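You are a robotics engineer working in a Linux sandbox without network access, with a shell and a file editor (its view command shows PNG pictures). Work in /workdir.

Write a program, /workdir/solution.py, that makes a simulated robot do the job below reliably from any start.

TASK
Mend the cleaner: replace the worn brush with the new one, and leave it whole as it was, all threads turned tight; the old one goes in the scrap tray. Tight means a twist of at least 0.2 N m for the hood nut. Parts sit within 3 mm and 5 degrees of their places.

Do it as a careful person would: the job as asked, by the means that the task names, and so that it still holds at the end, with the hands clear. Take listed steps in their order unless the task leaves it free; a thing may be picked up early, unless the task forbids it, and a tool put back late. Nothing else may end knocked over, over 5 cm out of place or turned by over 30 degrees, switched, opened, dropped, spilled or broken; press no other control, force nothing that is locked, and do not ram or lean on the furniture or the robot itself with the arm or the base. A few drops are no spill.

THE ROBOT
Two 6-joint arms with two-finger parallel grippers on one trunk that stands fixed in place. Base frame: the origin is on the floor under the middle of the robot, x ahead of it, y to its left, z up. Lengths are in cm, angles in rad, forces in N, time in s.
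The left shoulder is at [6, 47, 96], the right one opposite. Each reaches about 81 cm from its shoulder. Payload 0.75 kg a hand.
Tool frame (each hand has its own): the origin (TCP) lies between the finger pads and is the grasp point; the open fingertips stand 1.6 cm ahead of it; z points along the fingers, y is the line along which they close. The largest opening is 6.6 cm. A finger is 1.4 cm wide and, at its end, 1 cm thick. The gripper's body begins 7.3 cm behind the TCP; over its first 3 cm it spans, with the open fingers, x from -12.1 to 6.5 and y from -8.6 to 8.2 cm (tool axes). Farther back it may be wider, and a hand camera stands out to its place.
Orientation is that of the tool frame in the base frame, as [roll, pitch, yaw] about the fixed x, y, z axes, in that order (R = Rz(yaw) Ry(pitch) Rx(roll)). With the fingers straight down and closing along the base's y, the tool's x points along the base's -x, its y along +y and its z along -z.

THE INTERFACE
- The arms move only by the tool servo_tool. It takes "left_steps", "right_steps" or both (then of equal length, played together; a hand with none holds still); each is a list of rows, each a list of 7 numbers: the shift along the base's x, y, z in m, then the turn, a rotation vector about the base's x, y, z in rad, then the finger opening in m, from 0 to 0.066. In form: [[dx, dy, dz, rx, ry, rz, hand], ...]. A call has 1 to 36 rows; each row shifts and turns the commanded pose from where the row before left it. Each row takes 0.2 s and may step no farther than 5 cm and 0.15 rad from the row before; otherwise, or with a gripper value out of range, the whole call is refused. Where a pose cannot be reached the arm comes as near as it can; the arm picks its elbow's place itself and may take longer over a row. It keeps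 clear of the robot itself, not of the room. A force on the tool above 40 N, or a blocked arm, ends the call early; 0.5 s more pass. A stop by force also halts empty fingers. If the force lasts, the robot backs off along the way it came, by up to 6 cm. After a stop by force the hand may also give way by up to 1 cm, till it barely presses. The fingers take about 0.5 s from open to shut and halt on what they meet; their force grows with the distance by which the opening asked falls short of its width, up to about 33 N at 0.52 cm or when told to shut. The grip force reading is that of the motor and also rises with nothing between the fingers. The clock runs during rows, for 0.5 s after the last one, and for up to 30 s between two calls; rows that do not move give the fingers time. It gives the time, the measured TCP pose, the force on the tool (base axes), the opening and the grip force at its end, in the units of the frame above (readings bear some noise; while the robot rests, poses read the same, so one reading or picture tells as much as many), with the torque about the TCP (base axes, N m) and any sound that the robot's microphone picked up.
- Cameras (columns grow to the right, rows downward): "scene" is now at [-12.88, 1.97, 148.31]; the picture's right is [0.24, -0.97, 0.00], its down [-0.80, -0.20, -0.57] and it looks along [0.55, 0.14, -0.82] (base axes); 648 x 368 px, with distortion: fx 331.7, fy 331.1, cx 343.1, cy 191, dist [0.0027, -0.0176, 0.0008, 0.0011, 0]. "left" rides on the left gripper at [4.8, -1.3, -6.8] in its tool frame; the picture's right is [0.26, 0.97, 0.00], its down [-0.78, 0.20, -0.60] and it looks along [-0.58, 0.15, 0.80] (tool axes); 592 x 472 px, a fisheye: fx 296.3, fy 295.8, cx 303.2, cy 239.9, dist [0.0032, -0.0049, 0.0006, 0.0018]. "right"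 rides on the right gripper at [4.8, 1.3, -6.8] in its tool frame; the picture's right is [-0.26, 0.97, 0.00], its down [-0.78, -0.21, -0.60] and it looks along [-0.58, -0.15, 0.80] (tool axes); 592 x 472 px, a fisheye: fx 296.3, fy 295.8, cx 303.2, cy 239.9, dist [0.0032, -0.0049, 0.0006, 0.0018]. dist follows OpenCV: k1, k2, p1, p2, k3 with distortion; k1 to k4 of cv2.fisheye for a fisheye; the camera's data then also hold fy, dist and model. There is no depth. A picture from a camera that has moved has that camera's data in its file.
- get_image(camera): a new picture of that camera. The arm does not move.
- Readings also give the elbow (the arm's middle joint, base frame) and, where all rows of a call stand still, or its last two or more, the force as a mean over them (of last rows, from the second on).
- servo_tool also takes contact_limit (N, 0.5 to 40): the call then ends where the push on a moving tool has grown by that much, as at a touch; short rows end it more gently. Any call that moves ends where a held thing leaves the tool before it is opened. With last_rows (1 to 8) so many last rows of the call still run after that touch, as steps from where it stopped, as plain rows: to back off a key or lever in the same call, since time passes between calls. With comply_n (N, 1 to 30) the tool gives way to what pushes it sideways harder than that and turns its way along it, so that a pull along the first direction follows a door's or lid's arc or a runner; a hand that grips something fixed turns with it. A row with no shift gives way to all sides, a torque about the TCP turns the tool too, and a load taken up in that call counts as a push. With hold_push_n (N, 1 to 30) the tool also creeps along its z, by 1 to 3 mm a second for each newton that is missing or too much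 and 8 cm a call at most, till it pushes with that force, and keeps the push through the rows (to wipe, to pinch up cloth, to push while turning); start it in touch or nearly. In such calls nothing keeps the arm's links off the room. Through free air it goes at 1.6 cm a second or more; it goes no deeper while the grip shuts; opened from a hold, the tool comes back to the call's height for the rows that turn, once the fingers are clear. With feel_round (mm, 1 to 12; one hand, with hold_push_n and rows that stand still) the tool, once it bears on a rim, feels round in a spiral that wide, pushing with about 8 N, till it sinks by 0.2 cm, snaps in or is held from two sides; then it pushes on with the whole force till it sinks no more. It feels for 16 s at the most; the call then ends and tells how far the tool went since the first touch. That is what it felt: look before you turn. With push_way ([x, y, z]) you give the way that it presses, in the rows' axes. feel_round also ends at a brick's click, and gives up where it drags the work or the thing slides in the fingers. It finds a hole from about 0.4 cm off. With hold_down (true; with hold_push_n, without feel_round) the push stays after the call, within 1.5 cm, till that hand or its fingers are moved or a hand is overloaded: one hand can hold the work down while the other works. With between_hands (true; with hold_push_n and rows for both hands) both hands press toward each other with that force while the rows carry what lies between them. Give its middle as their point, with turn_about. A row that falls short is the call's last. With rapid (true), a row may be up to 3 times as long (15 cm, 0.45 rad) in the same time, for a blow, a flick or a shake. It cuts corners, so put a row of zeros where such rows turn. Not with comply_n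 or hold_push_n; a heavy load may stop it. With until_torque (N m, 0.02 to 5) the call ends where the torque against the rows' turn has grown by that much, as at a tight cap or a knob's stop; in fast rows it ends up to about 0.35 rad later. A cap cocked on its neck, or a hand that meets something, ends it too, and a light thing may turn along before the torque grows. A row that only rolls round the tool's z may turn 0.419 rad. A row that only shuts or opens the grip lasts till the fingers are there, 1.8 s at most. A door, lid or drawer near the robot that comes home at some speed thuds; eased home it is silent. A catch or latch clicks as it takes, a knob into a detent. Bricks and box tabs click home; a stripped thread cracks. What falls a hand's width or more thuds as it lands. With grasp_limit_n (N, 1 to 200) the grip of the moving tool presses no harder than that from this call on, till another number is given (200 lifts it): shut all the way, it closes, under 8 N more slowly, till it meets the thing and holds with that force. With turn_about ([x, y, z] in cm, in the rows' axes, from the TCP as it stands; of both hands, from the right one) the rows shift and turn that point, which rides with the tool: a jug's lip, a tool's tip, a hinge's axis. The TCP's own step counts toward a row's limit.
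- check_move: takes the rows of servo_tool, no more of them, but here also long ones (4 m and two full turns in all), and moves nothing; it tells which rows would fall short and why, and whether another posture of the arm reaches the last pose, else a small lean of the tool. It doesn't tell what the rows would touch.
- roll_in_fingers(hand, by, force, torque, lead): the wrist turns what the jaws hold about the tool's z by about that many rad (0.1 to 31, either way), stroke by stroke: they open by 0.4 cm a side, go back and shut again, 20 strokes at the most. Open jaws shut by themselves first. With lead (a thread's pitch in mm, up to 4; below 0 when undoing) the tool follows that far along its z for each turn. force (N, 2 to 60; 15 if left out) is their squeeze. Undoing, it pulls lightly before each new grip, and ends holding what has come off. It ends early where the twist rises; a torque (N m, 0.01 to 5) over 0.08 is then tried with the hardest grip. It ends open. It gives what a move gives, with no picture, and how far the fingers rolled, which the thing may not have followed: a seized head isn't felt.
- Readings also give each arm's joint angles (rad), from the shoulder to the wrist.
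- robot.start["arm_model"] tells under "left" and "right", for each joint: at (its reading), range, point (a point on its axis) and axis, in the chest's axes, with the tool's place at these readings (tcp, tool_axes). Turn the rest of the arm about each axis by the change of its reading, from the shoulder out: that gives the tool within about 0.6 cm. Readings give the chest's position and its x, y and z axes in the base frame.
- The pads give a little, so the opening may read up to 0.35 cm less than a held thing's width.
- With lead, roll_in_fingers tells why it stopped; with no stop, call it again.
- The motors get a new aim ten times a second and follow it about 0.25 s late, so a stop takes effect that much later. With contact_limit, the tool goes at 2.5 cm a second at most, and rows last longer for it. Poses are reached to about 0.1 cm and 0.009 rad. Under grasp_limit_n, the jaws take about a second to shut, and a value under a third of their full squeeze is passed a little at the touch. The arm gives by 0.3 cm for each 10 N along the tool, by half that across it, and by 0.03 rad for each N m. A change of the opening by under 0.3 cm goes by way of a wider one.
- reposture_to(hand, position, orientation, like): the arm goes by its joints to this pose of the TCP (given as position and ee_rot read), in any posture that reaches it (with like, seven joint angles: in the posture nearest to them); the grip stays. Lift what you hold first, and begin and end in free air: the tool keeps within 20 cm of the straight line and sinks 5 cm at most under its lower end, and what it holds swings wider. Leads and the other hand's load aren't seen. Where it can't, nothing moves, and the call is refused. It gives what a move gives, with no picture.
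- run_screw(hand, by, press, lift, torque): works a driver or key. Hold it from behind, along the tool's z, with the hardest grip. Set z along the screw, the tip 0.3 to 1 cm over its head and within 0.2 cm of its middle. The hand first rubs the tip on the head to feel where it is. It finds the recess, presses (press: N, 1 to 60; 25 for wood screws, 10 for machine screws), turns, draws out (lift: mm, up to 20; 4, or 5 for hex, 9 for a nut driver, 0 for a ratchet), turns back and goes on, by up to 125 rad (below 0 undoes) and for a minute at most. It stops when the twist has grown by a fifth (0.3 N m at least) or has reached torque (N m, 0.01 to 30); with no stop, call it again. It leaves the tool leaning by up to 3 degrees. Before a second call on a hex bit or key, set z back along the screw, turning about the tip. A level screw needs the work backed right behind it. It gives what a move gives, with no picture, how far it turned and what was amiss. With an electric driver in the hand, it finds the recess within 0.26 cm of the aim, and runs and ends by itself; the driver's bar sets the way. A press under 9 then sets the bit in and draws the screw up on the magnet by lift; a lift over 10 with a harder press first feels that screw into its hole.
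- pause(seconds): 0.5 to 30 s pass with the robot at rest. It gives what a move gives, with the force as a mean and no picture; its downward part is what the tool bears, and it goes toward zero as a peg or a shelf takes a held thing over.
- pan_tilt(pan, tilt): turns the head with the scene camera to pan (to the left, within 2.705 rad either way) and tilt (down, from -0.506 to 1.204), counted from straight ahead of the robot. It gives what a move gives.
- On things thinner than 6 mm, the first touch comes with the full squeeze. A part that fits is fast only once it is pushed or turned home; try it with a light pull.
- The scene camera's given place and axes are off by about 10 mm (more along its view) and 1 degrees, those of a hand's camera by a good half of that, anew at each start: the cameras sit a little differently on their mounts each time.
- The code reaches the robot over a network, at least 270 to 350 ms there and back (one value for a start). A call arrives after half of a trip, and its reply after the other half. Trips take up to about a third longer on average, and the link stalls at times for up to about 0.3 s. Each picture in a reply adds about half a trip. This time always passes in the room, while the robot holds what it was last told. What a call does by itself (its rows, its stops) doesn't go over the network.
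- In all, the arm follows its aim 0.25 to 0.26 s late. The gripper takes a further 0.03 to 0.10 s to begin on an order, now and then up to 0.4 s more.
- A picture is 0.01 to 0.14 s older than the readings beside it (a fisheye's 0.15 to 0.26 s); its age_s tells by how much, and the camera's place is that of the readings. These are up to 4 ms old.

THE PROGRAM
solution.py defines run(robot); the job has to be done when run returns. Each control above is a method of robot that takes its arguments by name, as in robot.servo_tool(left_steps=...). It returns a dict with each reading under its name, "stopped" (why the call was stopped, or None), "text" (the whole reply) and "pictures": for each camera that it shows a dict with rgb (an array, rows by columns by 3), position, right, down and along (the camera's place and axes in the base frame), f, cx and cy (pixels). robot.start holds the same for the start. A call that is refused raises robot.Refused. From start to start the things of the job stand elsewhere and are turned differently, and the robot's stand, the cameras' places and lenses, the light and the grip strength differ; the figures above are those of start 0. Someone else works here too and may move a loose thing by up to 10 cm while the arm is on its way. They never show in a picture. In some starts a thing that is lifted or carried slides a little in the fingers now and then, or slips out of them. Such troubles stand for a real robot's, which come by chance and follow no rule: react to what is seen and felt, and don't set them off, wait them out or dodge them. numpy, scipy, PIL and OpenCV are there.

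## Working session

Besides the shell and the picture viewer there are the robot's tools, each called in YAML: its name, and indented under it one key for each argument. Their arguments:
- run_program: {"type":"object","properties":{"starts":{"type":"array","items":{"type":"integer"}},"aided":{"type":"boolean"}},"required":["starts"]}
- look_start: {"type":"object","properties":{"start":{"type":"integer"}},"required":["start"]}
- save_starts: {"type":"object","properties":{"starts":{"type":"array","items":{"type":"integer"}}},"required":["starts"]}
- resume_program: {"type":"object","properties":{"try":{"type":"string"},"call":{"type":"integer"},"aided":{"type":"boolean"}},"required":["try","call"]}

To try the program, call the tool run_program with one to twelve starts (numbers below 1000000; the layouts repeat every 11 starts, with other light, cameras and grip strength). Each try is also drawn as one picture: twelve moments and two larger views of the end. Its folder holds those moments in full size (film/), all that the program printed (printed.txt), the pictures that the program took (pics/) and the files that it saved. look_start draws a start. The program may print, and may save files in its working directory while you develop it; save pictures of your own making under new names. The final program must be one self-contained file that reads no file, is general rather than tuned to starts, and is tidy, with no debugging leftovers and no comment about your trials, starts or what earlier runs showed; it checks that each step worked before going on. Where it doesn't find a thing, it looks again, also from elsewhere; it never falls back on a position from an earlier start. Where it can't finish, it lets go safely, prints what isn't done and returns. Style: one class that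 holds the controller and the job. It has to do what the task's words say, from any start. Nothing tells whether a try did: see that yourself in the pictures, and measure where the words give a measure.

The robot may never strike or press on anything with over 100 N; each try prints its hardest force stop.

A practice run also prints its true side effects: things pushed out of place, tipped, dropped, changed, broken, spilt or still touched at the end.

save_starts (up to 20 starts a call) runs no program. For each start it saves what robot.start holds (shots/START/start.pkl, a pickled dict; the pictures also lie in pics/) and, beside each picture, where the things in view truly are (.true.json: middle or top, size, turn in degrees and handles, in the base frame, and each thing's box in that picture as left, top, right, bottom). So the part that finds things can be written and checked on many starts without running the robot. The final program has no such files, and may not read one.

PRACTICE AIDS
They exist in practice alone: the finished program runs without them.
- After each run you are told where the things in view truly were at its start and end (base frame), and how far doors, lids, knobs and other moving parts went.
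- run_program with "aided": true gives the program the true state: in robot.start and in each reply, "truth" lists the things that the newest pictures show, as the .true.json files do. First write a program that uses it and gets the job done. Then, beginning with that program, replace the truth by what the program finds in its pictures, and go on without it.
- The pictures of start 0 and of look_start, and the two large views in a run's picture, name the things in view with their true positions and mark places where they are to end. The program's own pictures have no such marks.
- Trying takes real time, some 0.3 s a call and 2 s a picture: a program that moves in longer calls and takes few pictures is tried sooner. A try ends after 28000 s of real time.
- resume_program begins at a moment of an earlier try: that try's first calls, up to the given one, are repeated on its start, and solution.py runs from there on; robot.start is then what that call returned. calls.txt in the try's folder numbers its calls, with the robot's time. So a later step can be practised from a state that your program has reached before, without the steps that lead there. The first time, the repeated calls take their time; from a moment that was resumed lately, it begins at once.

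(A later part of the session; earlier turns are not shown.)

View /tmp/scene.png

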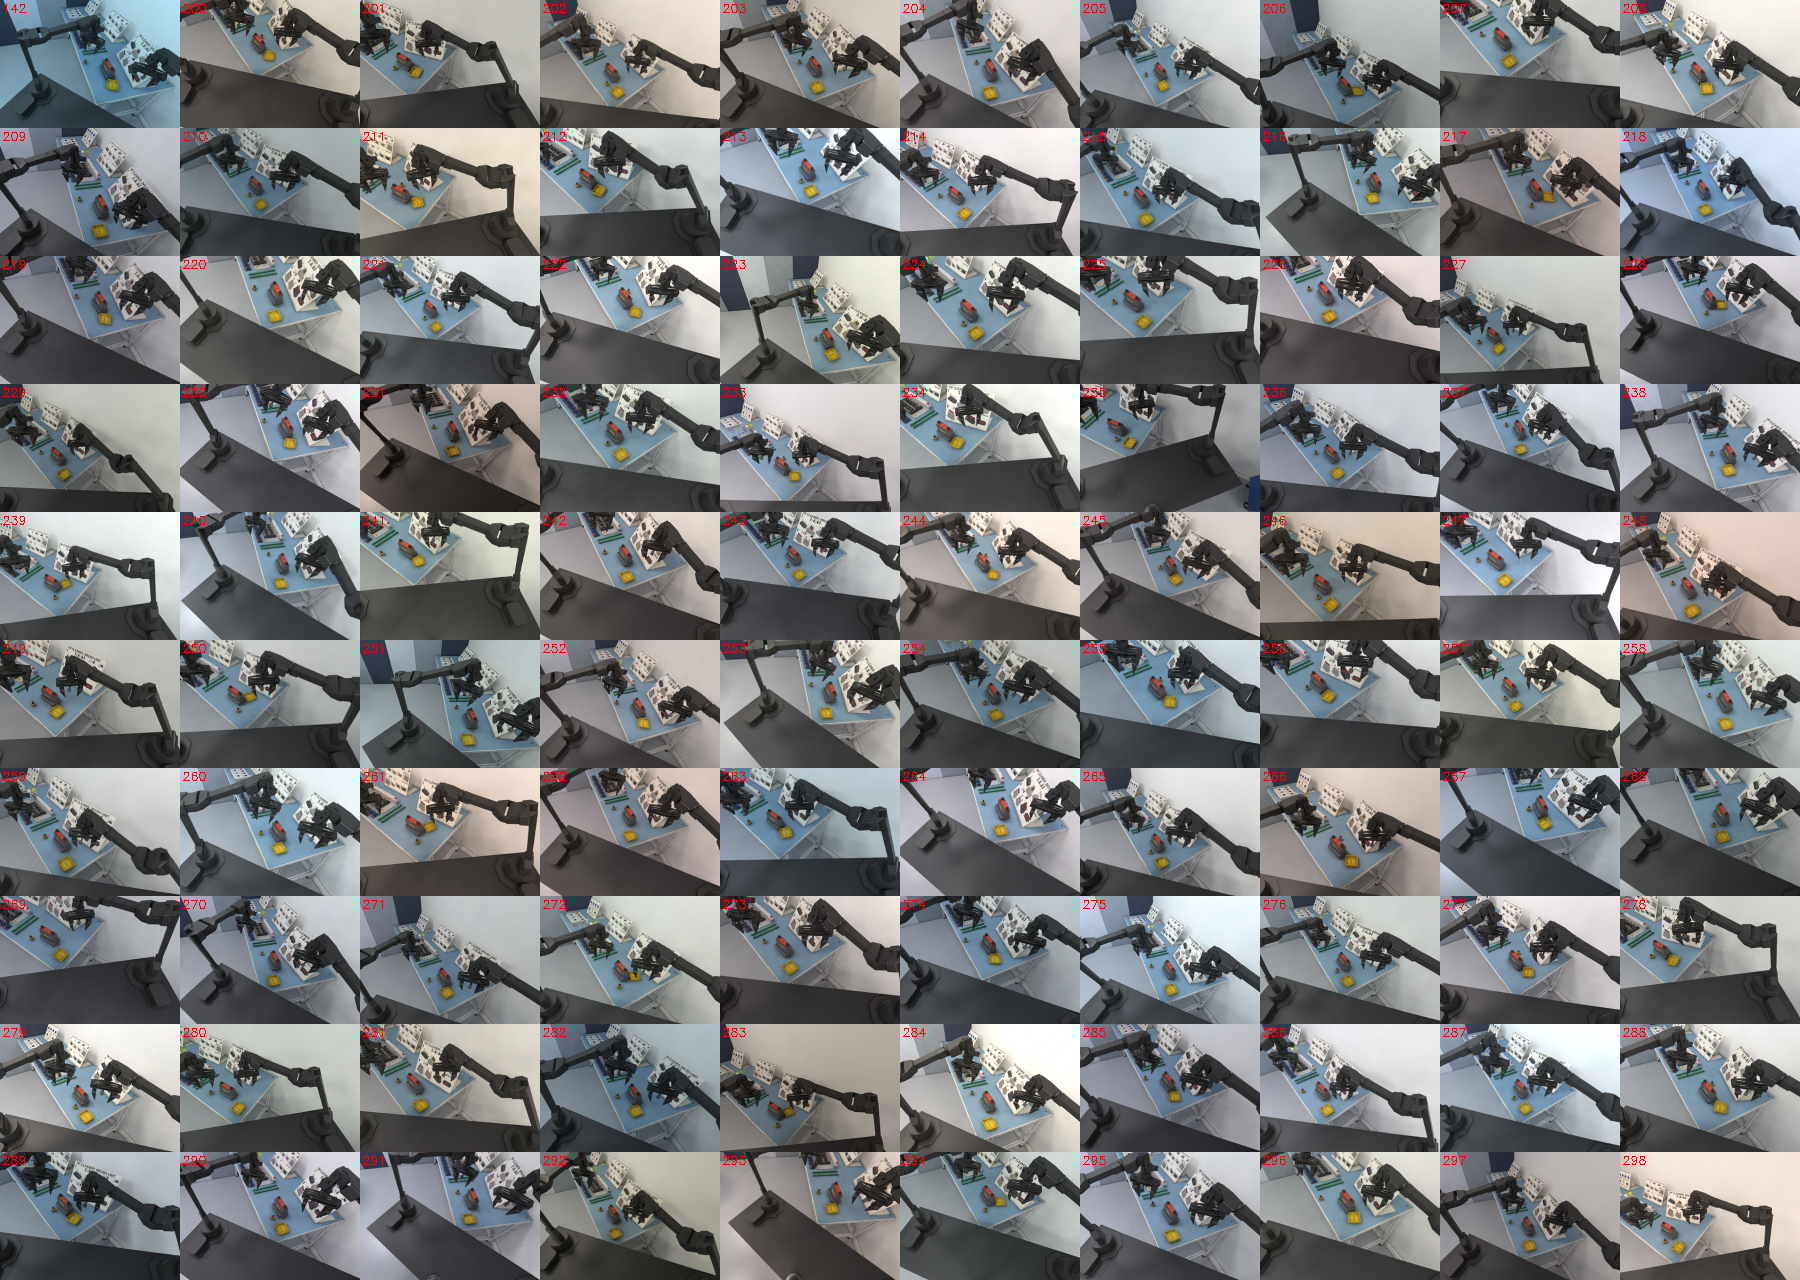

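View /tmp/left.png

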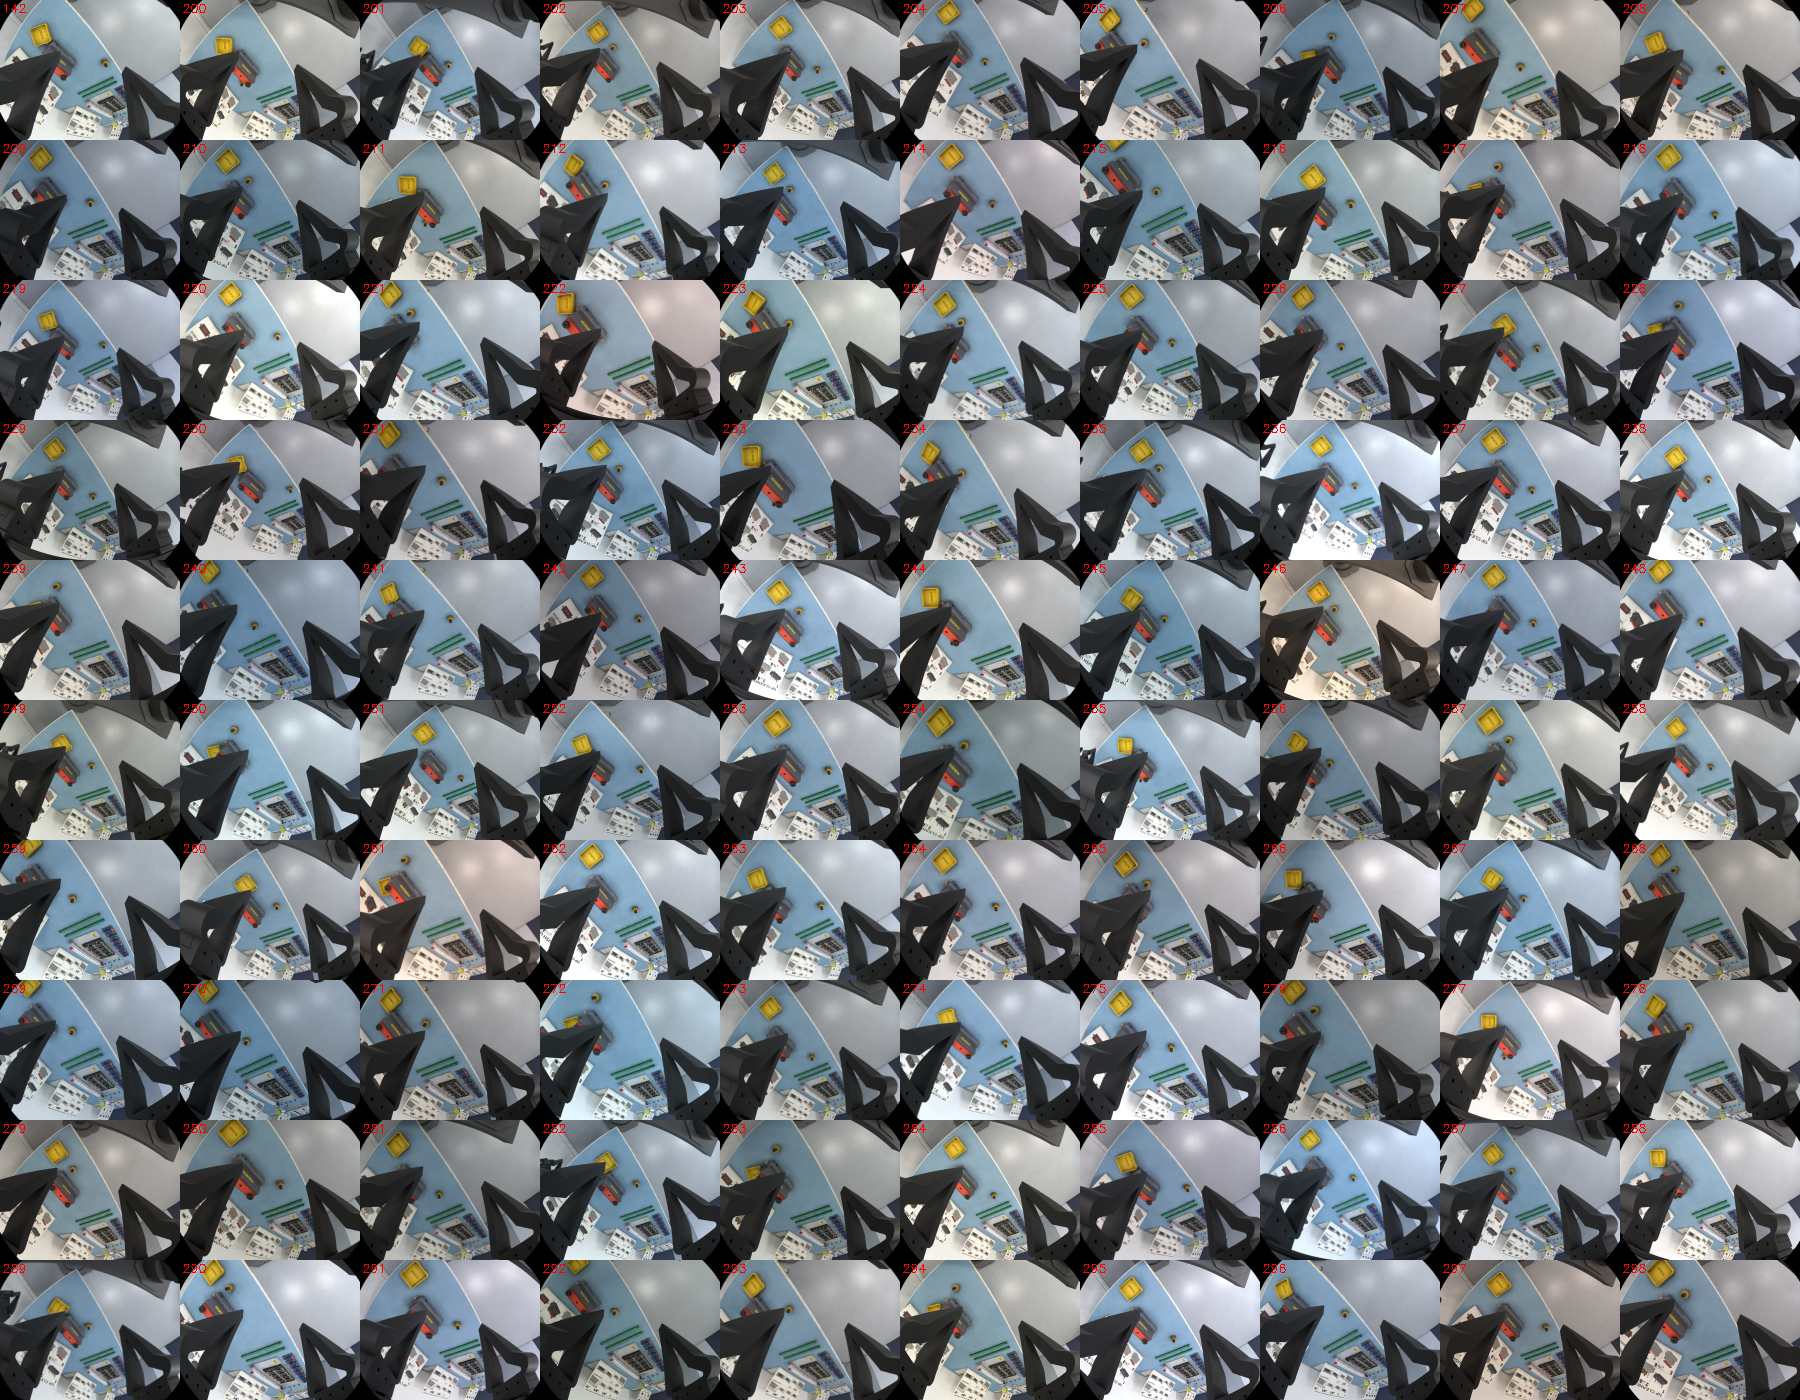

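```bash
cd /workdir; ls; ls dev; cat dev/cfg.json; cat dev/build.sh; wc -l dev/geo.py dev/body.py dev/mender.py; cat solution.py
```

```text
dev
pics
runs
shots
solution.py
start0
__pycache__
am.pkl
b2.py
b3.py
b4.py
b5.py
ba.py
ba2.py
base.py
bias.py
body.py
body_v1.py
body_v2.py
body_v3.py
build.sh
cfg.json
cl.pkl
ctl.py
dbg.py
dims.py
drops.py
ed.py
ex.py
fc.txt
finger.pkl
fitcleaner.py
fitfinger.py
geo.py
handv.py
kin.py
mender.py
mont.py
moves.py
off.py
ortho.py
plan.py
raw.py
replay.py
showlog.py
sl
slides.py
t1.py
t2.py
t3.py
t_cal.py
t_drag.py
t_first.py
t_head.py
t_park.py
t_spot.py
vis.py
x_moves.py
x_scen.py
x_tight.py
x_tight2.py
{"truth":1,"exp":"x_scen"}
#!/bin/bash
cd /workdir && cat dev/geo.py dev/body.py > dev/mender.py && python3 -m pyflakes dev/mender.py 2>/dev/null || python3 -c "import sys; sys.path.insert(0,'/workdir/dev'); import mender"
   183 dev/geo.py
  1306 dev/body.py
  1489 dev/mender.py
  2978 total
import sys
sys.path.insert(0, '/workdir/dev')
from dbg import run
```

```bash
cd /workdir; cat dev/geo.py
```

```text
"""Mends a tip cleaner: takes it apart, swaps the worn brush for the new one and puts it together again."""
from itertools import islice, product, tee
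from types import SimpleNamespace

import cv2
import numpy as np
from numpy.linalg import inv, norm
from scipy.linalg import block_diag, eigh
from scipy.ndimage import gaussian_filter1d
from scipy.spatial import ConvexHull, KDTree
from scipy.spatial.transform import Rotation

UP = np.array([0.0, 0.0, 1.0])
QUARTER = np.pi / 2


def frame(origin=(0, 0, 0), turn=(0, 0, 0)):
    """A 4 x 4 pose from an origin and a rotation vector."""
    pose = np.eye(4)
    pose[:3, :3] = cv2.Rodrigues(np.array(turn, float))[0]
    pose[:3, 3] = origin
    return pose


def upright(x=0.0, y=0.0, z=0.0, yaw=0.0):
    return frame((x, y, z), (0, 0, yaw))


def yaw_of(pose):
    return np.arctan2(pose[1, 0], pose[0, 0])


def from_axes(axes, origin):
    return frame(origin, Rotation.from_matrix(np.transpose(axes)).as_rotvec())


def apply(pose, points):
    return np.asarray(points) @ pose[:3, :3].T + pose[:3, 3]


def moved(pose, twist):
    """The pose shifted by twist[:3] and turned about its own origin by twist[3:]."""
    result = frame(turn=twist[3:]) @ pose
    result[:3, 3] = pose[:3, 3] + twist[:3]
    return result


def between(start, end):
    """The twist that moves one pose to another."""
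    turn = Rotation.from_matrix(end[:3, :3] @ start[:3, :3].T).as_rotvec()
    return np.r_[end[:3, 3] - start[:3, 3], turn]


def unit(vectors):
    return vectors / (norm(vectors, axis=-1, keepdims=True) + 1e-12)


def project(picture, points):
    """Pixels of points given in the camera's axes."""
    x, y, z = np.moveaxis(points, -1, 0)
    k = picture["dist"]
    radius = np.hypot(x, y) + 1e-9
    if picture["model"] == "fisheye":
        angle = np.arctan2(radius, z)
        scale = angle * np.polyval([k[3], k[2], k[1], k[0], 1], angle ** 2) / radius
    else:
        z = np.maximum(z, 0.5 * radius)
        scale = np.polyval([k[4], k[1], k[0], 1], (radius / z) ** 2) / z
    return np.stack([x * scale * picture["f"] + picture["cx"], y * scale * picture["fy"] + picture["cy"]], -1)


def sample(image, pixels, outside=0.0):
    pixels = np.asarray(pixels, np.float32)
    return cv2.remap(image, pixels[..., 0], pixels[..., 1], cv2.INTER_LINEAR, borderValue=outside)


def in_picture(picture, pixels, margin=6):
    size = np.array(picture["rgb"].shape[1::-1])
    inside = np.all((pixels > margin) & (pixels < size - margin), -1)
    if picture["model"] == "fisheye":
        inside &= norm(pixels - size / 2, axis=-1) < 0.515 * size[0]
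    return inside


def solid(corners, edges=np.zeros((0, 13)), side=None):
    """A convex piece: its corners, faces, edge samples and, if round, its side (radius, bottom, top, x).

    An edge sample is a point, its tangent, the normals of the two faces that meet there and a fillet radius.
    """
    corners = np.array(corners, float)
    faces = np.unique(ConvexHull(corners).equations.round(6), axis=0)
    return {"corners": corners, "faces": faces, "edges": edges, "side": side}


def rim(radius, z, x, facing, count):
    angles = np.arange(count) * 2 * np.pi / count
    out = np.c_[np.cos(angles), np.sin(angles), np.zeros(count)]
    return np.c_[out * radius + [x, 0, z], np.cross(UP, out), np.tile(facing * UP, (count, 1)), out, np.zeros(count)]


def bores(holes, z):
    rims = [rim(radius, z, x, 1, 12) for x, radius in holes]
    for edges in rims:
        edges[:, 9:12] = UP
    return rims


def drum(radius, bottom, top, x=0.0, bore=None):
    count = 28 if radius > 1 else 12
    rims = [rim(radius, top, x, 1, count), rim(radius, bottom, x, -1, count)]
    edges = np.vstack(rims + bores([(x, bore)] if bore else [], top))
    return solid(np.vstack(rims)[:, :3], edges, (radius, bottom, top, x))


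def block(length, width, bottom, top, fillet=0.0, holes=()):
    half = np.array([length, width, top - bottom]) / 2
    middle = UP * (top + bottom) / 2
    edges = bores(holes, top)
    for along, (first, second) in enumerate([(1, 2), (2, 0), (0, 1)]):
        count = max(2, int(round(half[along])) * 4)
        tangent = np.eye(3)[along]
        steps = np.linspace(-1, 1, count)[:, None] * tangent * (half[along] - fillet - 0.25)
        for a in (-np.eye(3)[first], np.eye(3)[first]):
            for b in (-np.eye(3)[second], np.eye(3)[second]):
                points = middle + (a + b) * (half - fillet) + steps
                edges.append(np.c_[points, np.tile([*tangent, *a, *b, fillet], (count, 1))])
    signs = np.array([[a, b, c] for a in (-1, 1) for b in (-1, 1) for c in (-1, 1)])
    return solid(middle + signs * half, np.vstack(edges))


def outline(piece, eye):
    """A piece's edges as seen from eye: points, tangents, outward directions, and which are seen, which bound it."""
    edges = piece["edges"]
    points, tangents, first, second, fillet = edges[:, :3], edges[:, 3:6], edges[:, 6:9], edges[:, 9:12], edges[:, 12:]
    rays = unit(eye - points)
    facing = np.c_[np.sum(first * rays, 1), np.sum(second * rays, 1)]
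    outward = unit(np.cross(tangents, rays))
    outward *= np.where(np.sum(outward * (first + second), 1) < 0, -1, 1)[:, None]
    bounding = (facing.max(1) > 0.03) & (facing.min(1) < 0.03)
    seen = bounding | ((facing.min(1) > 0.03) & (fillet[:, 0] == 0))
    points = points + fillet * outward
    if piece["side"]:
        radius, bottom, top, x = piece["side"]
        distance = np.hypot(eye[0] - x, eye[1])
        heights = np.linspace(bottom, top, 4 + 2 * int(top - bottom))[1:-1]
        angles = np.arctan2(eye[1], eye[0] - x) + np.repeat([-1, 1], len(heights)) * np.arccos(min(1, radius / distance))
        out = np.c_[np.cos(angles), np.sin(angles), 0 * angles]
        clear = np.full(len(out), distance > 1.5 * radius + 1)
        points = np.vstack([points, out * radius + [x, 0, 0] + np.tile(heights, 2)[:, None] * UP])
        tangents, outward = np.vstack([tangents, 0 * out + UP]), np.vstack([outward, out])
        seen, bounding = np.r_[seen, clear], np.r_[bounding, clear]
    return points, tangents, outward, seen, bounding


def screened(piece, eye, points, margin):
    """Which points the piece, grown by margin, hides from eye."""
    faces = piece["faces"]
    start = faces[:, :3] @ eye + faces[:, 3] - margin
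    slope = (points - eye) @ faces[:, :3].T
    crossing = -start / np.where(slope == 0, 1e-12, slope)
    enter = np.where(slope < 0, crossing, -np.inf).max(-1)
    leave = np.where(slope >= 0, crossing, np.inf).min(-1)
    return (enter < leave) & (enter < 1) & (leave > 0)


def match_edges(picture, points, tangents, outward, reach, dark_inside=False):
    """Looks across each edge (camera axes) for a step in colour: its offset in pixels, its weight, pixels per cm."""
    pixels = project(picture, points)
    along = unit(project(picture, points + 0.01 * tangents) - pixels)
    across = along[:, ::-1] * [-1, 1]
    scale = np.sum((project(picture, points + 0.01 * outward) - pixels) * across, 1) / 0.01
    across *= np.sign(scale)[:, None]
    offsets = np.arange(-reach - 2, reach + 2.1, 0.5)
    line = pixels[:, None] + offsets[:, None] * across[:, None]
    profile = sum(sample(picture["tone"], line + shift * along[:, None]) for shift in (-1, 0, 1)) / 3
    slope = 2 * gaussian_filter1d(profile, 1.2, axis=1, order=1)[:, 3:-3]
    strength = np.maximum(slope.sum(2), 0) / 3 ** 0.5 if dark_inside else norm(slope, axis=2)
    before, here, after, offsets = strength[:, :-2], strength[:, 1:-1], strength[:, 2:], offsets[4:-4]
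    peaks = (here > before) & (here >= after) & (here > 0.012)
    best = np.arange(len(points)), np.argmax(peaks * np.sqrt(here) * np.exp(-1.4 * (offsets / reach) ** 2), 1)
    before, here, after = before[best], here[best], after[best]
    offset = offsets[best[1]] + 0.25 * (before - after) / np.minimum(before - 2 * here + after, -1e-9)
    return np.where(peaks[best], offset, 0), peaks[best] * np.minimum(here / 0.06, 1), np.abs(scale)
```

```bash
cd /workdir; sed -n 1,450p dev/body.py
```

```text
def gap_between(first, second):
    """A lower bound of the distance between two pieces in the same axes."""
    return max((b["corners"] @ a["faces"][:, :3].T + a["faces"][:, 3]).min(0).max()
               for a, b in ((first, second), (second, first)))


def placed(piece, pose):
    normals = piece["faces"][:, :3] @ pose[:3, :3].T
    return {"corners": apply(pose, piece["corners"]),
            "faces": np.c_[normals, piece["faces"][:, 3] - normals @ pose[:3, 3]]}


def corners_of(thing):
    return np.vstack([piece["corners"] for piece in thing.pieces])


def silhouette(thing, eye, depth):
    """Points of a thing's outline as seen from eye, in its axes, and steps of some depth outward from them."""
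    points, _, outward, _, bounding = map(np.concatenate, zip(*(outline(piece, eye) for piece in thing.pieces)))
    for piece in thing.pieces:
        bounding &= ~screened(piece, eye, 2 * (points + depth * outward) - eye, 0)
    return points[bounding], depth * outward[bounding]


def top_of(thing):
    """The point over a thing's middle at the height of its highest corner."""
    middle = apply(thing.pose, thing.pieces[0]["corners"].mean(0))
    return np.r_[middle[:2], apply(thing.pose, corners_of(thing))[:, 2].max()]


def resting(thing, tilt=(0, 0)):
    """The pose of a thing that is tipped about its x and y and lies on the origin."""
    pose = frame(turn=(*tilt, 0)) @ frame(-thing.pieces[0]["corners"].mean(0))
    return frame(-UP * apply(pose, corners_of(thing))[:, 2].min()) @ pose


def fanned(thing, attitude, reach):
    """An attitude, turned about the vertical to either side, where that changes the thing's outline."""
    step = 0.25 if thing.round else 0.1
    count = 0 if thing.round and abs(attitude[2, 2]) > 0.9 else round(reach / step)
    return [upright(yaw=index * step) @ attitude for index in range(-count, count + 1)]


def either_way(*tilts):
    return [(0, 0)] + [(sign * x, sign * y) for x, y in tilts for sign in (1, -1)]


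def cuboid(xs, ys, zs):
    return solid(list(product(xs, ys, zs)))


def grid(centre, reach, step):
    """Points round a centre, out to reach (x, y, z)."""
    axes = [np.arange(-round(r / step), round(r / step) + 1) * step for r in reach]
    return np.stack(np.meshgrid(*axes), -1).reshape(-1, 3) + centre


def spread(*deviations):
    return np.diag(np.square(deviations))


# The cleaner's axes: origin on the bench under its middle, x along it, y towards the arm, z up. Lengths in cm.
STUD_X, STUD_TOP, SPINDLE_X, SPINDLE_TOP, CLEANER_TOP = 5.6, 12.0, 1.725, 9.9, 12.6
PITCH, THREAD = 0.1, 0.65
PULL = 3.8
# Readings of the wrist's torque (N m), which hold about 0.05 of friction: on the seat, jammed, tight, not to be passed.
SEATED_TORQUE, JAM_TORQUE, TIGHT_TORQUE, FULL_TORQUE = 0.14, 0.19, 0.27, 0.38

# seat: height of the underside when fitted; entry: that height when the holes meet their pins; width: across the grip;
# grips: height of the grip over the underside, for a hand that leans on the part by 0, 1, 2 ... eighths of a turn;
# tilts: how it may come to lie, as turns about its x and y.
BRUSH = dict(seat=4.4, entry=SPINDLE_TOP, width=1.5, grips=(3.85, 4.15, 4.1), tilts=either_way((0, QUARTER)), round=True)
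PLATE = dict(entry=STUD_TOP, grips=(0.55, 0.87), round=False,
             tilts=either_way((0.4, 0), (0.8, 0), (1.4, 0), (0, 0.14), (0, 0.28), (0, 0.45)))
PARTS = {
    "base": dict(colour="grey", seat=0.0, round=False, pieces=[
        block(16.0, 8.4, -0.5, 4.3, fillet=0.55), cuboid((-10.3, 10.3), (-1.4, 1.4), (0, 0.4))] + [
        piece for side in (-1, 1) for piece in (
            drum(0.59, 4.3, 9.3, side * STUD_X), drum(0.25, 9.3, 11.95, side * STUD_X),
            drum(0.57, 4.3, 4.4, side * SPINDLE_X), drum(0.29, 4.4, 9.78, side * SPINDLE_X))]),
    "tray": dict(colour="gold", seat=0.0, round=False, pieces=[block(9.0, 9.0, 0, 2.3, fillet=0.3)]),
    "brush": dict(BRUSH, colour="gold", pieces=[drum(1.5, 0, 2.97), drum(0.76, 2.97, 4.6, bore=0.38)]),
    "worn brush": dict(BRUSH, colour="grey", pieces=[drum(1.355, 0, 2.97), drum(0.76, 2.97, 4.6, bore=0.38)]),
    "bridge": dict(PLATE, colour="grey", seat=9.3, width=2.4, pieces=[
        block(13.2, 2.42, 0, 0.8, holes=[(x, 0.35) for x in (-STUD_X, -SPINDLE_X, SPINDLE_X, STUD_X)] + [(0, 0.58)])]),
    "guard": dict(PLATE, colour="red", seat=10.4, width=3.2, pieces=[
        block(13.4, 3.2, 0, 0.8, holes=[(-STUD_X, 0.35), (STUD_X, 0.35), (0, 0.5)])]),
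    "hood": dict(colour="grey", seat=4.3, entry=STUD_TOP - 5.8, width=5.2, grips=(4.4, 4.7), round=False,
                 tilts=either_way((0, 0.14), (0.2, 0)),
                 pieces=[block(14.6, 5.2, 0, 6.1, holes=[(-STUD_X, 0.375), (STUD_X, 0.375), (0, 0.8)])]),
    "nut": dict(colour="grey", seat=11.2, entry=STUD_TOP, width=2.5, grips=(0.9, 1.2, 0.9, 0.65, 0.7),
                tilts=either_way((0, QUARTER)) + [(0, np.pi)], round=True,
                pieces=[drum(1.26, 0.4, 1.4, bore=0.36), drum(0.65, 0, 0.4)]),
}

# The hand, in tool axes. A finger's y counts outward from its own face.
FINGERTIP = 1.6
HAND = [cuboid((-2.9, 2.9), (-8.6, 8.6), (-10.8, -7.3)), cuboid((2.9, 6.6), (-2.6, 0), (-10.2, -6.6)),
        cuboid((-12.1, -2.9), (-2.5, 2.5), (-15, -10)), cuboid((-3.8, 3.8), (-3.8, 3.8), (-23, -10.8))]
FINGER_BULK = [[(x, y, 1.0) for x in (-0.8, 1.0) for y in (0, 1)]
               + [(x, y, z) for x in (-3.1, 3.1) for y in (0.5, 3) for z in (-5, -7.3)]]
FINGER_SHADE = [[(x, y, 1.62) for x in (-0.09, 0.91) for y in (0, 0.2)]
                + [(x, y, -4.6) for x in (-2.35, 2.25) for y in (0.6, 3)],
                [(x, y, z) for y in (0.6, 2.8) for x, z in (
                    (1.5, -2.6), (2.2, -3.0), (2.65, -3.8), (2.75, -7.5), (-2.3, -7.5), (-2.3, -4.6))]]
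# A finger's outline in the hand's camera: from, to, outward, samples.
FINGER_EDGES = [((0.71, -0.007, 1.6), (0.11, -0.007, 1.6), (0, -1, 0), 8),
                ((-0.16, 0.016, 1.37), (-1.705, 0.458, -3.01), (-1, -1, 0), 30),
                ((0.946, 0.304, 1.355), (1.447, 1.358, -1.03), (0, 1, 1), 20)]

# The arm: its six joints among the seven readings; how far each sags, trails its command and gives for 1 N cm (rad).
JOINTS = [0, 1, 3, 4, 5, 6]
SAG = np.array([0.0, 21.0, 6.0, 0.0, 0.0, 0.0]) * 1e-3
FRICTION = np.array([2.7, 13.0, 4.4, 3.8, 4.5, 2.4]) * 1e-3
GIVE = np.array([10.0, 7.0, 5.5, 55.0, 18.0, 100.0]) * 1e-5
WRIST_TO_TCP, WRIST_REACH = 19.97, 59.0
GENTLE_GRIP, FIRM_GRIP = 10, 200
OPEN, ROLL_SPAN, MAX_LEAN = 6.6, 2.5, 0.9
STANDBY = {"left": (30, 45, 112), "right": (25, -25, 108)}
TRIES, STROKES = 5, 16
TIP_ERROR, HELD_MARGIN = 0.6, 0.2
FAIR_MATCH, GOOD_MATCH, SURE_MATCH, CLOSE_MATCH = 0.45, 0.65, 0.75, 0.85
DOWN = frame(turn=(0, np.pi, 0))
ASIDE = upright(20, 9, 22) @ DOWN

# How far a thing may be from where it is thought to be, by where it is: shifts (cm) and turns (rad).
PLAY = {"fixed": spread(*[0.002] * 3, *[1e-4] * 3), "cleaner": spread(0.06, 0.06, 0.04, 0.002, 0.002, 0.008),
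        "bench": spread(1.0, 1.0, 0.1, 0.005, 0.005, 0.2), "astray": spread(1.0, 1.0, 0.4, 0.1, 0.1, 0.2),
        "hand": spread(0.4, 0.05, 0.4, 0.015, 0.03, 0.02)}
LOOSE = ("bench", "astray")
BENCH = grid((0, 0, 0), (32, 24, 0), 1.0)
# Grades of a place for a part: cost, margin round the part, room and lean of the hand, and whether it spares others' places.
PARKING_GRADES = [(0, 2.2, 0.7, 0.06, True), (5, 1.4, 0.7, 0.06, True), (40, 1.0, 0.4, 0.13, True),
                  (80, 1.0, 0.4, 0.13, False), (120, 0.7, 0.15, 0.5, False)]
# Places from which to look over the bench: x, y and the wrist's roll.
LOOKOUTS = [(4, 2, 1.0), (-12, 8, 1.0), (18, 8, 1.0), (0, 6, -0.8), (0, 0, 2.4), (-14, 0, 2.4), (14, 2, 2.4), (-4, 2, -2.2)]


class Mender:
    """Changes the cleaner's worn brush with the left arm, guided by the hand's camera."""

    def __init__(self, robot):
        self.robot = robot
        self.reading = robot.start
        model = robot.start["arm_model"]["left"]
        chest = np.array(robot.start["chest position"])
        self.zero = np.array(model["at"])[JOINTS]
        self.limits = np.array(model["range"])[JOINTS]
        self.pivots = np.array(model["point"])[JOINTS] + chest
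        self.axes = unit(np.array(model["axis"])[JOINTS])
        self.tool = from_axes(model["tool_axes"], model["tcp"] + chest)
        self.mount = inv(self.tool) @ self.given_pose(robot.start["pictures"]["left"])
        self.opening = OPEN
        self.command, self.aim = self.joints, self.forward(self.joints)[0]
        self.drive = np.array([np.zeros(6), SAG, FRICTION])
        self.drive_doubt = spread(*[0.1] * 3, *[0.004] * 3, *(0.002 + 0.2 * SAG), *(0.3 * FRICTION))
        self.reset_model(np.eye(4))
        self.things, self.held = [], None
        self.free, self.foreign = np.zeros(len(BENCH), bool), np.zeros(len(BENCH), bool)
        self.base = self.add("base", "fixed")
        self.hood, self.guard, self.bridge = (self.add(kind, "cleaner") for kind in ("hood", "guard", "bridge"))
        self.nuts = [self.add("nut", "cleaner", x) for x in (-STUD_X, STUD_X)]
        self.brushes = [self.add("brush", "cleaner", x) for x in (-SPINDLE_X, SPINDLE_X)]
        self.new_brush, self.tray, self.worn_brush = self.add("brush", None), self.add("tray", None), None

    def reset_model(self, stand):
        """Starts the arm's model afresh from a rough pose of the robot in the cleaner's axes."""
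        self.stand = self.head = stand
        self.offsets, self.flange, self.last_seen_from = np.zeros(6), np.eye(4), self.joints
        self.doubt = spread(0.01, *[0.03] * 4, 0.02, 1.5, 1.5, 1.5, 0.04, *[0.04] * 3, *[0.004] * 3)

    def add(self, kind, place, x=0.0):
        thing = SimpleNamespace(kind=kind, place=place, spread=PLAY.get(place), parking=None, fallen=False, **PARTS[kind])
        thing.pose = thing.prior = thing.home = upright(x, 0, thing.seat)
        self.things.append(thing)
        return thing

    def note(self, thing, place, pose):
        """Notes where a thing is. The pose of one in the hand is in tool axes."""
        thing.place, thing.pose, thing.prior, thing.spread = place, pose, pose, PLAY.get(place)
        if place == "hand" or thing is self.held:
            self.held, thing.fallen = thing if place == "hand" else None, place is None

    # ---- Kinematics

    @property
    def joints(self):
        return np.array(self.reading["left_joint angles"])[JOINTS]

    @property
    def hand(self):
        return self.kinematics(self.joints)[0]

    def forward(self, joints):
        """The tool's pose in the base frame as the motors have it, with each joint's axis and pivot."""
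        chain, axes, pivots = np.eye(4), [], []
        for axis, pivot, angle in zip(self.axes, self.pivots, joints - self.zero):
            axes.append(chain[:3, :3] @ axis)
            pivots.append(apply(chain, pivot))
            link = frame(turn=axis * angle)
            link[:3, 3] = pivot - link[:3, :3] @ pivot
            chain = chain @ link
        return chain @ self.tool, np.array(axes), np.array(pivots)

    def kinematics(self, joints, point=(0, 0, 0)):
        """The tool's true pose in the cleaner's axes, and the Jacobian of a point on it."""
        pose, axes, pivots = self.forward(joints + self.offsets)
        pose = self.stand @ pose @ self.flange
        axes = axes @ self.stand[:3, :3].T
        return pose, np.c_[np.cross(axes, apply(pose, point) - apply(self.stand, pivots)), axes].T

    def solve(self, goal, joints):
        """Joint angles for a pose, or None where the arm can't take it."""
        for _ in range(40):
            pose, jacobian = self.kinematics(joints)
            error = between(pose, goal)
            if norm(error) < 1e-4:
                return joints if np.all(np.abs(joints - self.limits.mean(1)) < np.ptp(self.limits, 1) / 2 - 0.05) else None
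            step = np.linalg.solve(jacobian, error)
            joints = joints + step / max(1, np.abs(step[:5]).max() / 0.2)
            joints[2] = max(joints[2], 0.1)
            joints[5] = (joints[5] + np.pi) % (2 * np.pi) - np.pi
        return None

    def within_reach(self, pose):
        """The pose, leaned towards the shoulder as far as the reach needs, about the grip or the held part's holes."""
        pivot = np.array([0, 0, FINGERTIP - 0.4])
        if self.held:
            pivot = apply(self.held.pose, UP * (STUD_TOP - self.held.entry if self.held.kind == "hood" else 0))
        centre = apply(pose, pivot)
        for _ in range(60):
            arm = apply(pose, -WRIST_TO_TCP * UP) - apply(self.stand, self.pivots[1])
            excess = norm(arm) - WRIST_REACH
            if excess < 0.005:
                break
            turn = unit(np.cross(pose[:3, 2], arm)) * min(excess / 25, 0.1)
            pose = frame(centre, turn) @ frame(-centre) @ pose
        return pose

    # ---- Motion

    def loads(self, joints):
        """The share of its full sag that each joint shows: the shoulder's grows as the arm stretches."""
        return np.array([1, norm((self.forward(joints)[2][4] - self.pivots[1])[:2]) / WRIST_REACH, 1, 1, 1, 1])

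    def aim_for(self, joints):
        """The pose to command so that the arm, but for friction, rests at these joint angles."""
        drift, sag, _ = self.drive
        return moved(self.forward(joints - sag * self.loads(joints))[0], -drift)

    def send(self, commands, **options):
        """Plays joint commands, one a row. Tells whether they ran to the end."""
        for first in range(0, len(commands), 36):
            batch = commands[first:first + 36]
            aims = [self.aim, *map(self.aim_for, batch)]
            rows = [[*(step[:3] / 100).tolist(), *step[3:].tolist(), self.opening / 100]
                    for step in map(between, aims, aims[1:])]
            self.reading = self.robot.servo_tool(left_steps=rows, **options)
            self.command, self.aim = batch[-1], aims[-1]
            if self.reading["stopped"]:
                self.command, self.aim = self.joints, self.aim_for(self.joints)
                self.drive_doubt[:6, :6] += spread(0.2, 0.2, 0.6, 0.015, 0.015, 0.01)
                return False
        return True

    def follow(self, path, free=True):
        """Leads each joint along a path by as much as its friction holds it back, then lets it rest there."""
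        path = np.array([self.joints, *path])
        steps = np.diff(path, axis=0)
        ways = np.sign(steps) * (np.abs(steps).sum(0) > 0.25 * FRICTION)
        led = list(path[1:] + ways * self.drive[2])
        finished = self.send([path[0] + ways[0] * self.drive[2], *led, led[-1], led[-1], path[-1]])
        if self.held and not self.is_holding():
            raise RuntimeError(f"the {self.held.kind} left the fingers")
        if not finished:
            raise RuntimeError(self.reading["stopped"])
        if free:
            self.learn_drive(path[-1], ways[-1], np.abs(path[-1] - path[0]))

    def learn_drive(self, goal, ways, travel):
        """Corrects the estimates of drift, sag and friction by where a move in free air ended (a Kalman filter)."""
        pose, axes, pivots = self.forward(goal)
        jacobian = np.c_[np.cross(axes, pose[:3, 3] - pivots), axes].T
        effects = np.c_[np.eye(6), jacobian * self.loads(goal), -jacobian * ways]
        self.drive_doubt += spread(*[0.015 + 0.1 * travel[:3].max()] * 3, *[0.0004] * 3, *(0.003 * travel[:5]), 0, *(0.01 * FRICTION))
        noise = spread(*[0.045] * 3, *[0.002] * 3) + jacobian @ spread(*(0.4 * FRICTION)) @ jacobian.T
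        gain = self.drive_doubt @ effects.T @ inv(effects @ self.drive_doubt @ effects.T + noise)
        self.drive += (gain @ between(pose, self.forward(self.joints)[0])).reshape(3, 6)
        self.drive[2] = np.clip(self.drive[2], 0.5 * FRICTION, 1.6 * FRICTION)
        self.drive_doubt -= gain @ effects @ self.drive_doubt

    def joints_for(self, pose, seed=None):
        joints = self.solve(self.within_reach(pose), self.joints if seed is None else seed)
        if joints is None:
            raise RuntimeError("a pose is out of the arm's reach")
        return joints

    @staticmethod
    def eased(rows):
        """Shares of a way, one a row, that start and end gently and step by 1 / rows at most."""
        count = int(np.ceil(rows)) + 2
        speeds = np.minimum(np.minimum(np.arange(1, count + 1), np.arange(count, 0, -1)), 3)
        return np.cumsum(speeds) / speeds.sum()

    def glide(self, goal, pace=1.5, free=True):
        """Moves along a straight line, by pace cm a row at most."""
        start = self.hand
        twist = between(start, goal)
        path = [self.joints]
        for share in self.eased(max(norm(twist[:3]) / pace, norm(twist[3:]) / 0.08)):
            path.append(self.joints_for(moved(start, twist * share), path[-1]))
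        self.follow(path[1:], free)

    def settle(self, goal, aside=0.12, height=0.12):
        """Glides to a pose until the hand is within the given errors (cm) of it."""
        for attempt in range(9):
            error = between(self.hand, self.within_reach(goal))
            slack = 1 + max(0, attempt - 3) / 5
            if norm(error[:2]) < aside * slack and abs(error[2]) < height * slack and norm(error[3:]) < 0.02 * slack:
                return
            self.glide(goal)
        raise RuntimeError("the hand didn't get to its place")

    def swing(self, goal):
        """Moves to a pose by the joints, which keeps the wrist's roll within its range."""
        start, end, path = self.joints, self.joints_for(goal), []
        if abs(end[5] - start[5]) > 1:
            path = [np.r_[start[:5], start[5] + (end[5] - start[5]) * share] for share in self.eased(abs(end[5] - start[5]) / 0.4)]
            start = path[-1]
        change = np.abs(end - start)
        rows = max(norm(goal[:3, 3] - self.hand[:3, 3]) / 3, norm(change[[0, 3, 5]], 1) / 0.12, change.max() / 0.1)
        self.follow(path + [start + (end - start) * share for share in self.eased(rows)])

    def at_safe_height(self, pose):
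        """The pose, raised until the fingers and what they hold pass over the cleaner."""
        lowest = apply(pose, FINGERTIP * UP)[2]
        if self.held:
            lowest = min(lowest, apply(pose @ self.held.pose, corners_of(self.held))[:, 2].min())
        return frame(UP * max(0, CLEANER_TOP + 2 - lowest)) @ pose

    def rise(self):
        raised = self.at_safe_height(self.hand)
        if raised[2, 3] > self.hand[2, 3] + 0.5:
            self.glide(raised, free=False)

    def travel(self, goal):
        """Goes up, across and down to a pose."""
        self.rise()
        raised = self.at_safe_height(goal)
        self.swing(raised)
        if raised[2, 3] > goal[2, 3]:
            self.glide(goal, pace=2.5)

    def set_fingers(self, opening, force=FIRM_GRIP):
        self.opening = min(opening, OPEN)
        self.reading = self.robot.servo_tool(left_steps=[[0.0] * 6 + [self.opening / 100]], grasp_limit_n=force)

    def is_holding(self, thing=None):
        return self.opening == 0 and -0.5 < self.reading["left_finger_gap"] - (thing or self.held).width < 0.35

    def roll(self, angle, step=0.4, **options):
        """Rolls the wrist to an angle. Tells whether it got there."""
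        start = self.command
        rows = int(np.ceil(abs(angle - start[5]) / step))
        return self.send([np.r_[start[:5], roll] for roll in np.linspace(start[5], angle, rows + 1)], **options)

    def stand_by(self, side):
        """Takes an arm out of the way, fingers down. This also makes its commanded pose known."""
        self.reading = self.robot.reposture_to(hand=side, position=list(STANDBY[side]), orientation=[np.pi, 0.0, np.pi],
                                               like=self.reading[f"{side}_joint angles"])
        if side == "left":
            self.command, self.aim = self.joints, frame(STANDBY[side]) @ DOWN

    # ---- Seeing

    @staticmethod
    def given_pose(picture):
        return from_axes([picture["right"], picture["down"], picture["along"]], picture["position"])

    def take_picture(self, camera="left"):
        picture = dict(self.robot.get_image(camera=camera)["pictures"][camera])
        picture["tone"] = np.sqrt(picture["rgb"].astype(np.float32) / 255 + 0.01)
        picture["pose"] = self.hand @ self.mount if camera == "left" else self.head @ self.given_pose(picture)
        return picture

    @staticmethod
    def fingers(shapes, opening):
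        return [solid((np.array(shape) + [0, opening / 2, 0]) * [1, side, 1]) for shape in shapes for side in (-1, 1)]

    def hand_in(self, picture):
        return picture["pose"] @ inv(self.mount) if picture and picture["model"] == "fisheye" else self.hand

    def world_pose(self, thing, picture=None):
        return self.hand_in(picture) @ thing.pose if thing is self.held else thing.pose

    def screens(self, picture):
        """Every piece that may hide another in a picture: its owner, the piece, its pose and a margin."""
        found = [(thing, piece, self.world_pose(thing, picture), -0.03)
                 for thing in self.things if thing.place for piece in thing.pieces]
        if picture["model"] == "fisheye":
            fingers = self.fingers(FINGER_SHADE, self.reading["left_finger_gap"])
            return found + [(None, piece, self.hand_in(picture), 0.1) for piece in fingers]
        return found + [(None, piece, self.hand, 0.5) for piece in HAND + self.fingers(FINGER_BULK, self.opening)]

    def colours(self, picture, *ignore):
        """Each pixel's colour, and how red, gold, grey or like the bench it is; NaN where something known is in front."""
        logs = np.log(cv2.GaussianBlur(picture["rgb"].astype(np.float32), (0, 0), 0.7) + 8)
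        hidden = ~in_picture(picture, np.moveaxis(np.indices(logs.shape[:2])[::-1], 0, -1), margin=2)
        known = np.zeros(hidden.shape, np.uint8)
        for owner, piece, pose, _ in self.screens(picture):
            corners = apply(inv(picture["pose"]) @ pose, piece["corners"])
            if owner is None or (not any(owner is thing for thing in ignore) and corners[:, 2].min() > 0):
                pixels = project(picture, np.linspace(corners[:, None], corners, 5).reshape(-1, 3))
                cv2.fillConvexPoly(known, cv2.convexHull(pixels.round().astype(np.int32)), 1)
        logs[hidden | (known > 0)] = np.nan
        red = np.clip((logs[..., 0] - logs[..., 1] - 0.45) / 0.2, 0, 1)
        gold = np.clip((logs[..., 1] - logs[..., 2] - 0.35) / 0.2, 0, 1) * (1 - red)
        around = self.seen_at(picture, logs, BENCH[np.all(np.abs(BENCH) < (24, 16, 1), 1)])
        around = np.vstack([around[np.isfinite(around[:, 0])], np.log([100, 130, 150])])
        warmth = around[:, 0] - around[:, 2]
        bench = np.median(around[warmth <= np.quantile(warmth, 0.2) + 0.1], 0).astype(np.float32)
        warmer, greener, darker = np.moveaxis((logs - bench) @ np.float32([[1, -0.5, 0], [0, 1, -1], [-1, -0.5, 0]]), -1, 0)
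        green = np.clip((greener - 0.12) / 0.1, 0, 1)
        other = np.clip(np.max([(warmer - 0.08) / 0.14, green, (darker - 0.7) / 0.3], 0), 0, 1)
        grey = other * (1 - red) * (1 - gold) * (1 - green)
        return {"any": logs, "red": red, "gold": gold, "grey": grey, "bench": 1 - other}

    @staticmethod
    def seen_at(picture, image, points):
        pixels = project(picture, apply(inv(picture["pose"]), points))
        return sample(image, pixels.reshape(len(points), -1, 2), (np.nan,) * 3).reshape(pixels.shape[:-1] + image.shape[2:])

    def search(self, picture, image, thing, centres, attitudes):
        """A few poses at which a thing's outline parts its colour in image from the rest, the best first.

        In an image of full colours, any step across the outline counts.
        """
        corners, depth, found = corners_of(thing), 0.35 if picture["model"] == "fisheye" else 0.55, []
        if image.ndim == 2:
            nearby = cv2.dilate(np.nan_to_num(image), np.ones((15, 15)))
            step = np.ptp(corners, 0)[:2].min() / 3
            probes = grid(apply(attitudes[0], corners.mean(0)), (step, step, 0), step)
            centres = centres[np.any(self.seen_at(picture, nearby, centres[:, None] + probes) > 0.5, 1)]
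        cells = np.unique(np.round(centres / (3 if thing.round else 6)), axis=0, return_inverse=True)[1].ravel()
        for cell, attitude in product(np.unique(cells), attitudes):
            spots = centres[cells == cell]
            points, steps = silhouette(thing, apply(inv(frame(spots.mean(0)) @ attitude), picture["pose"][:3, 3]), depth)
            points, steps = spots[:, None] + apply(attitude, points), steps @ attitude[:3, :3].T
```

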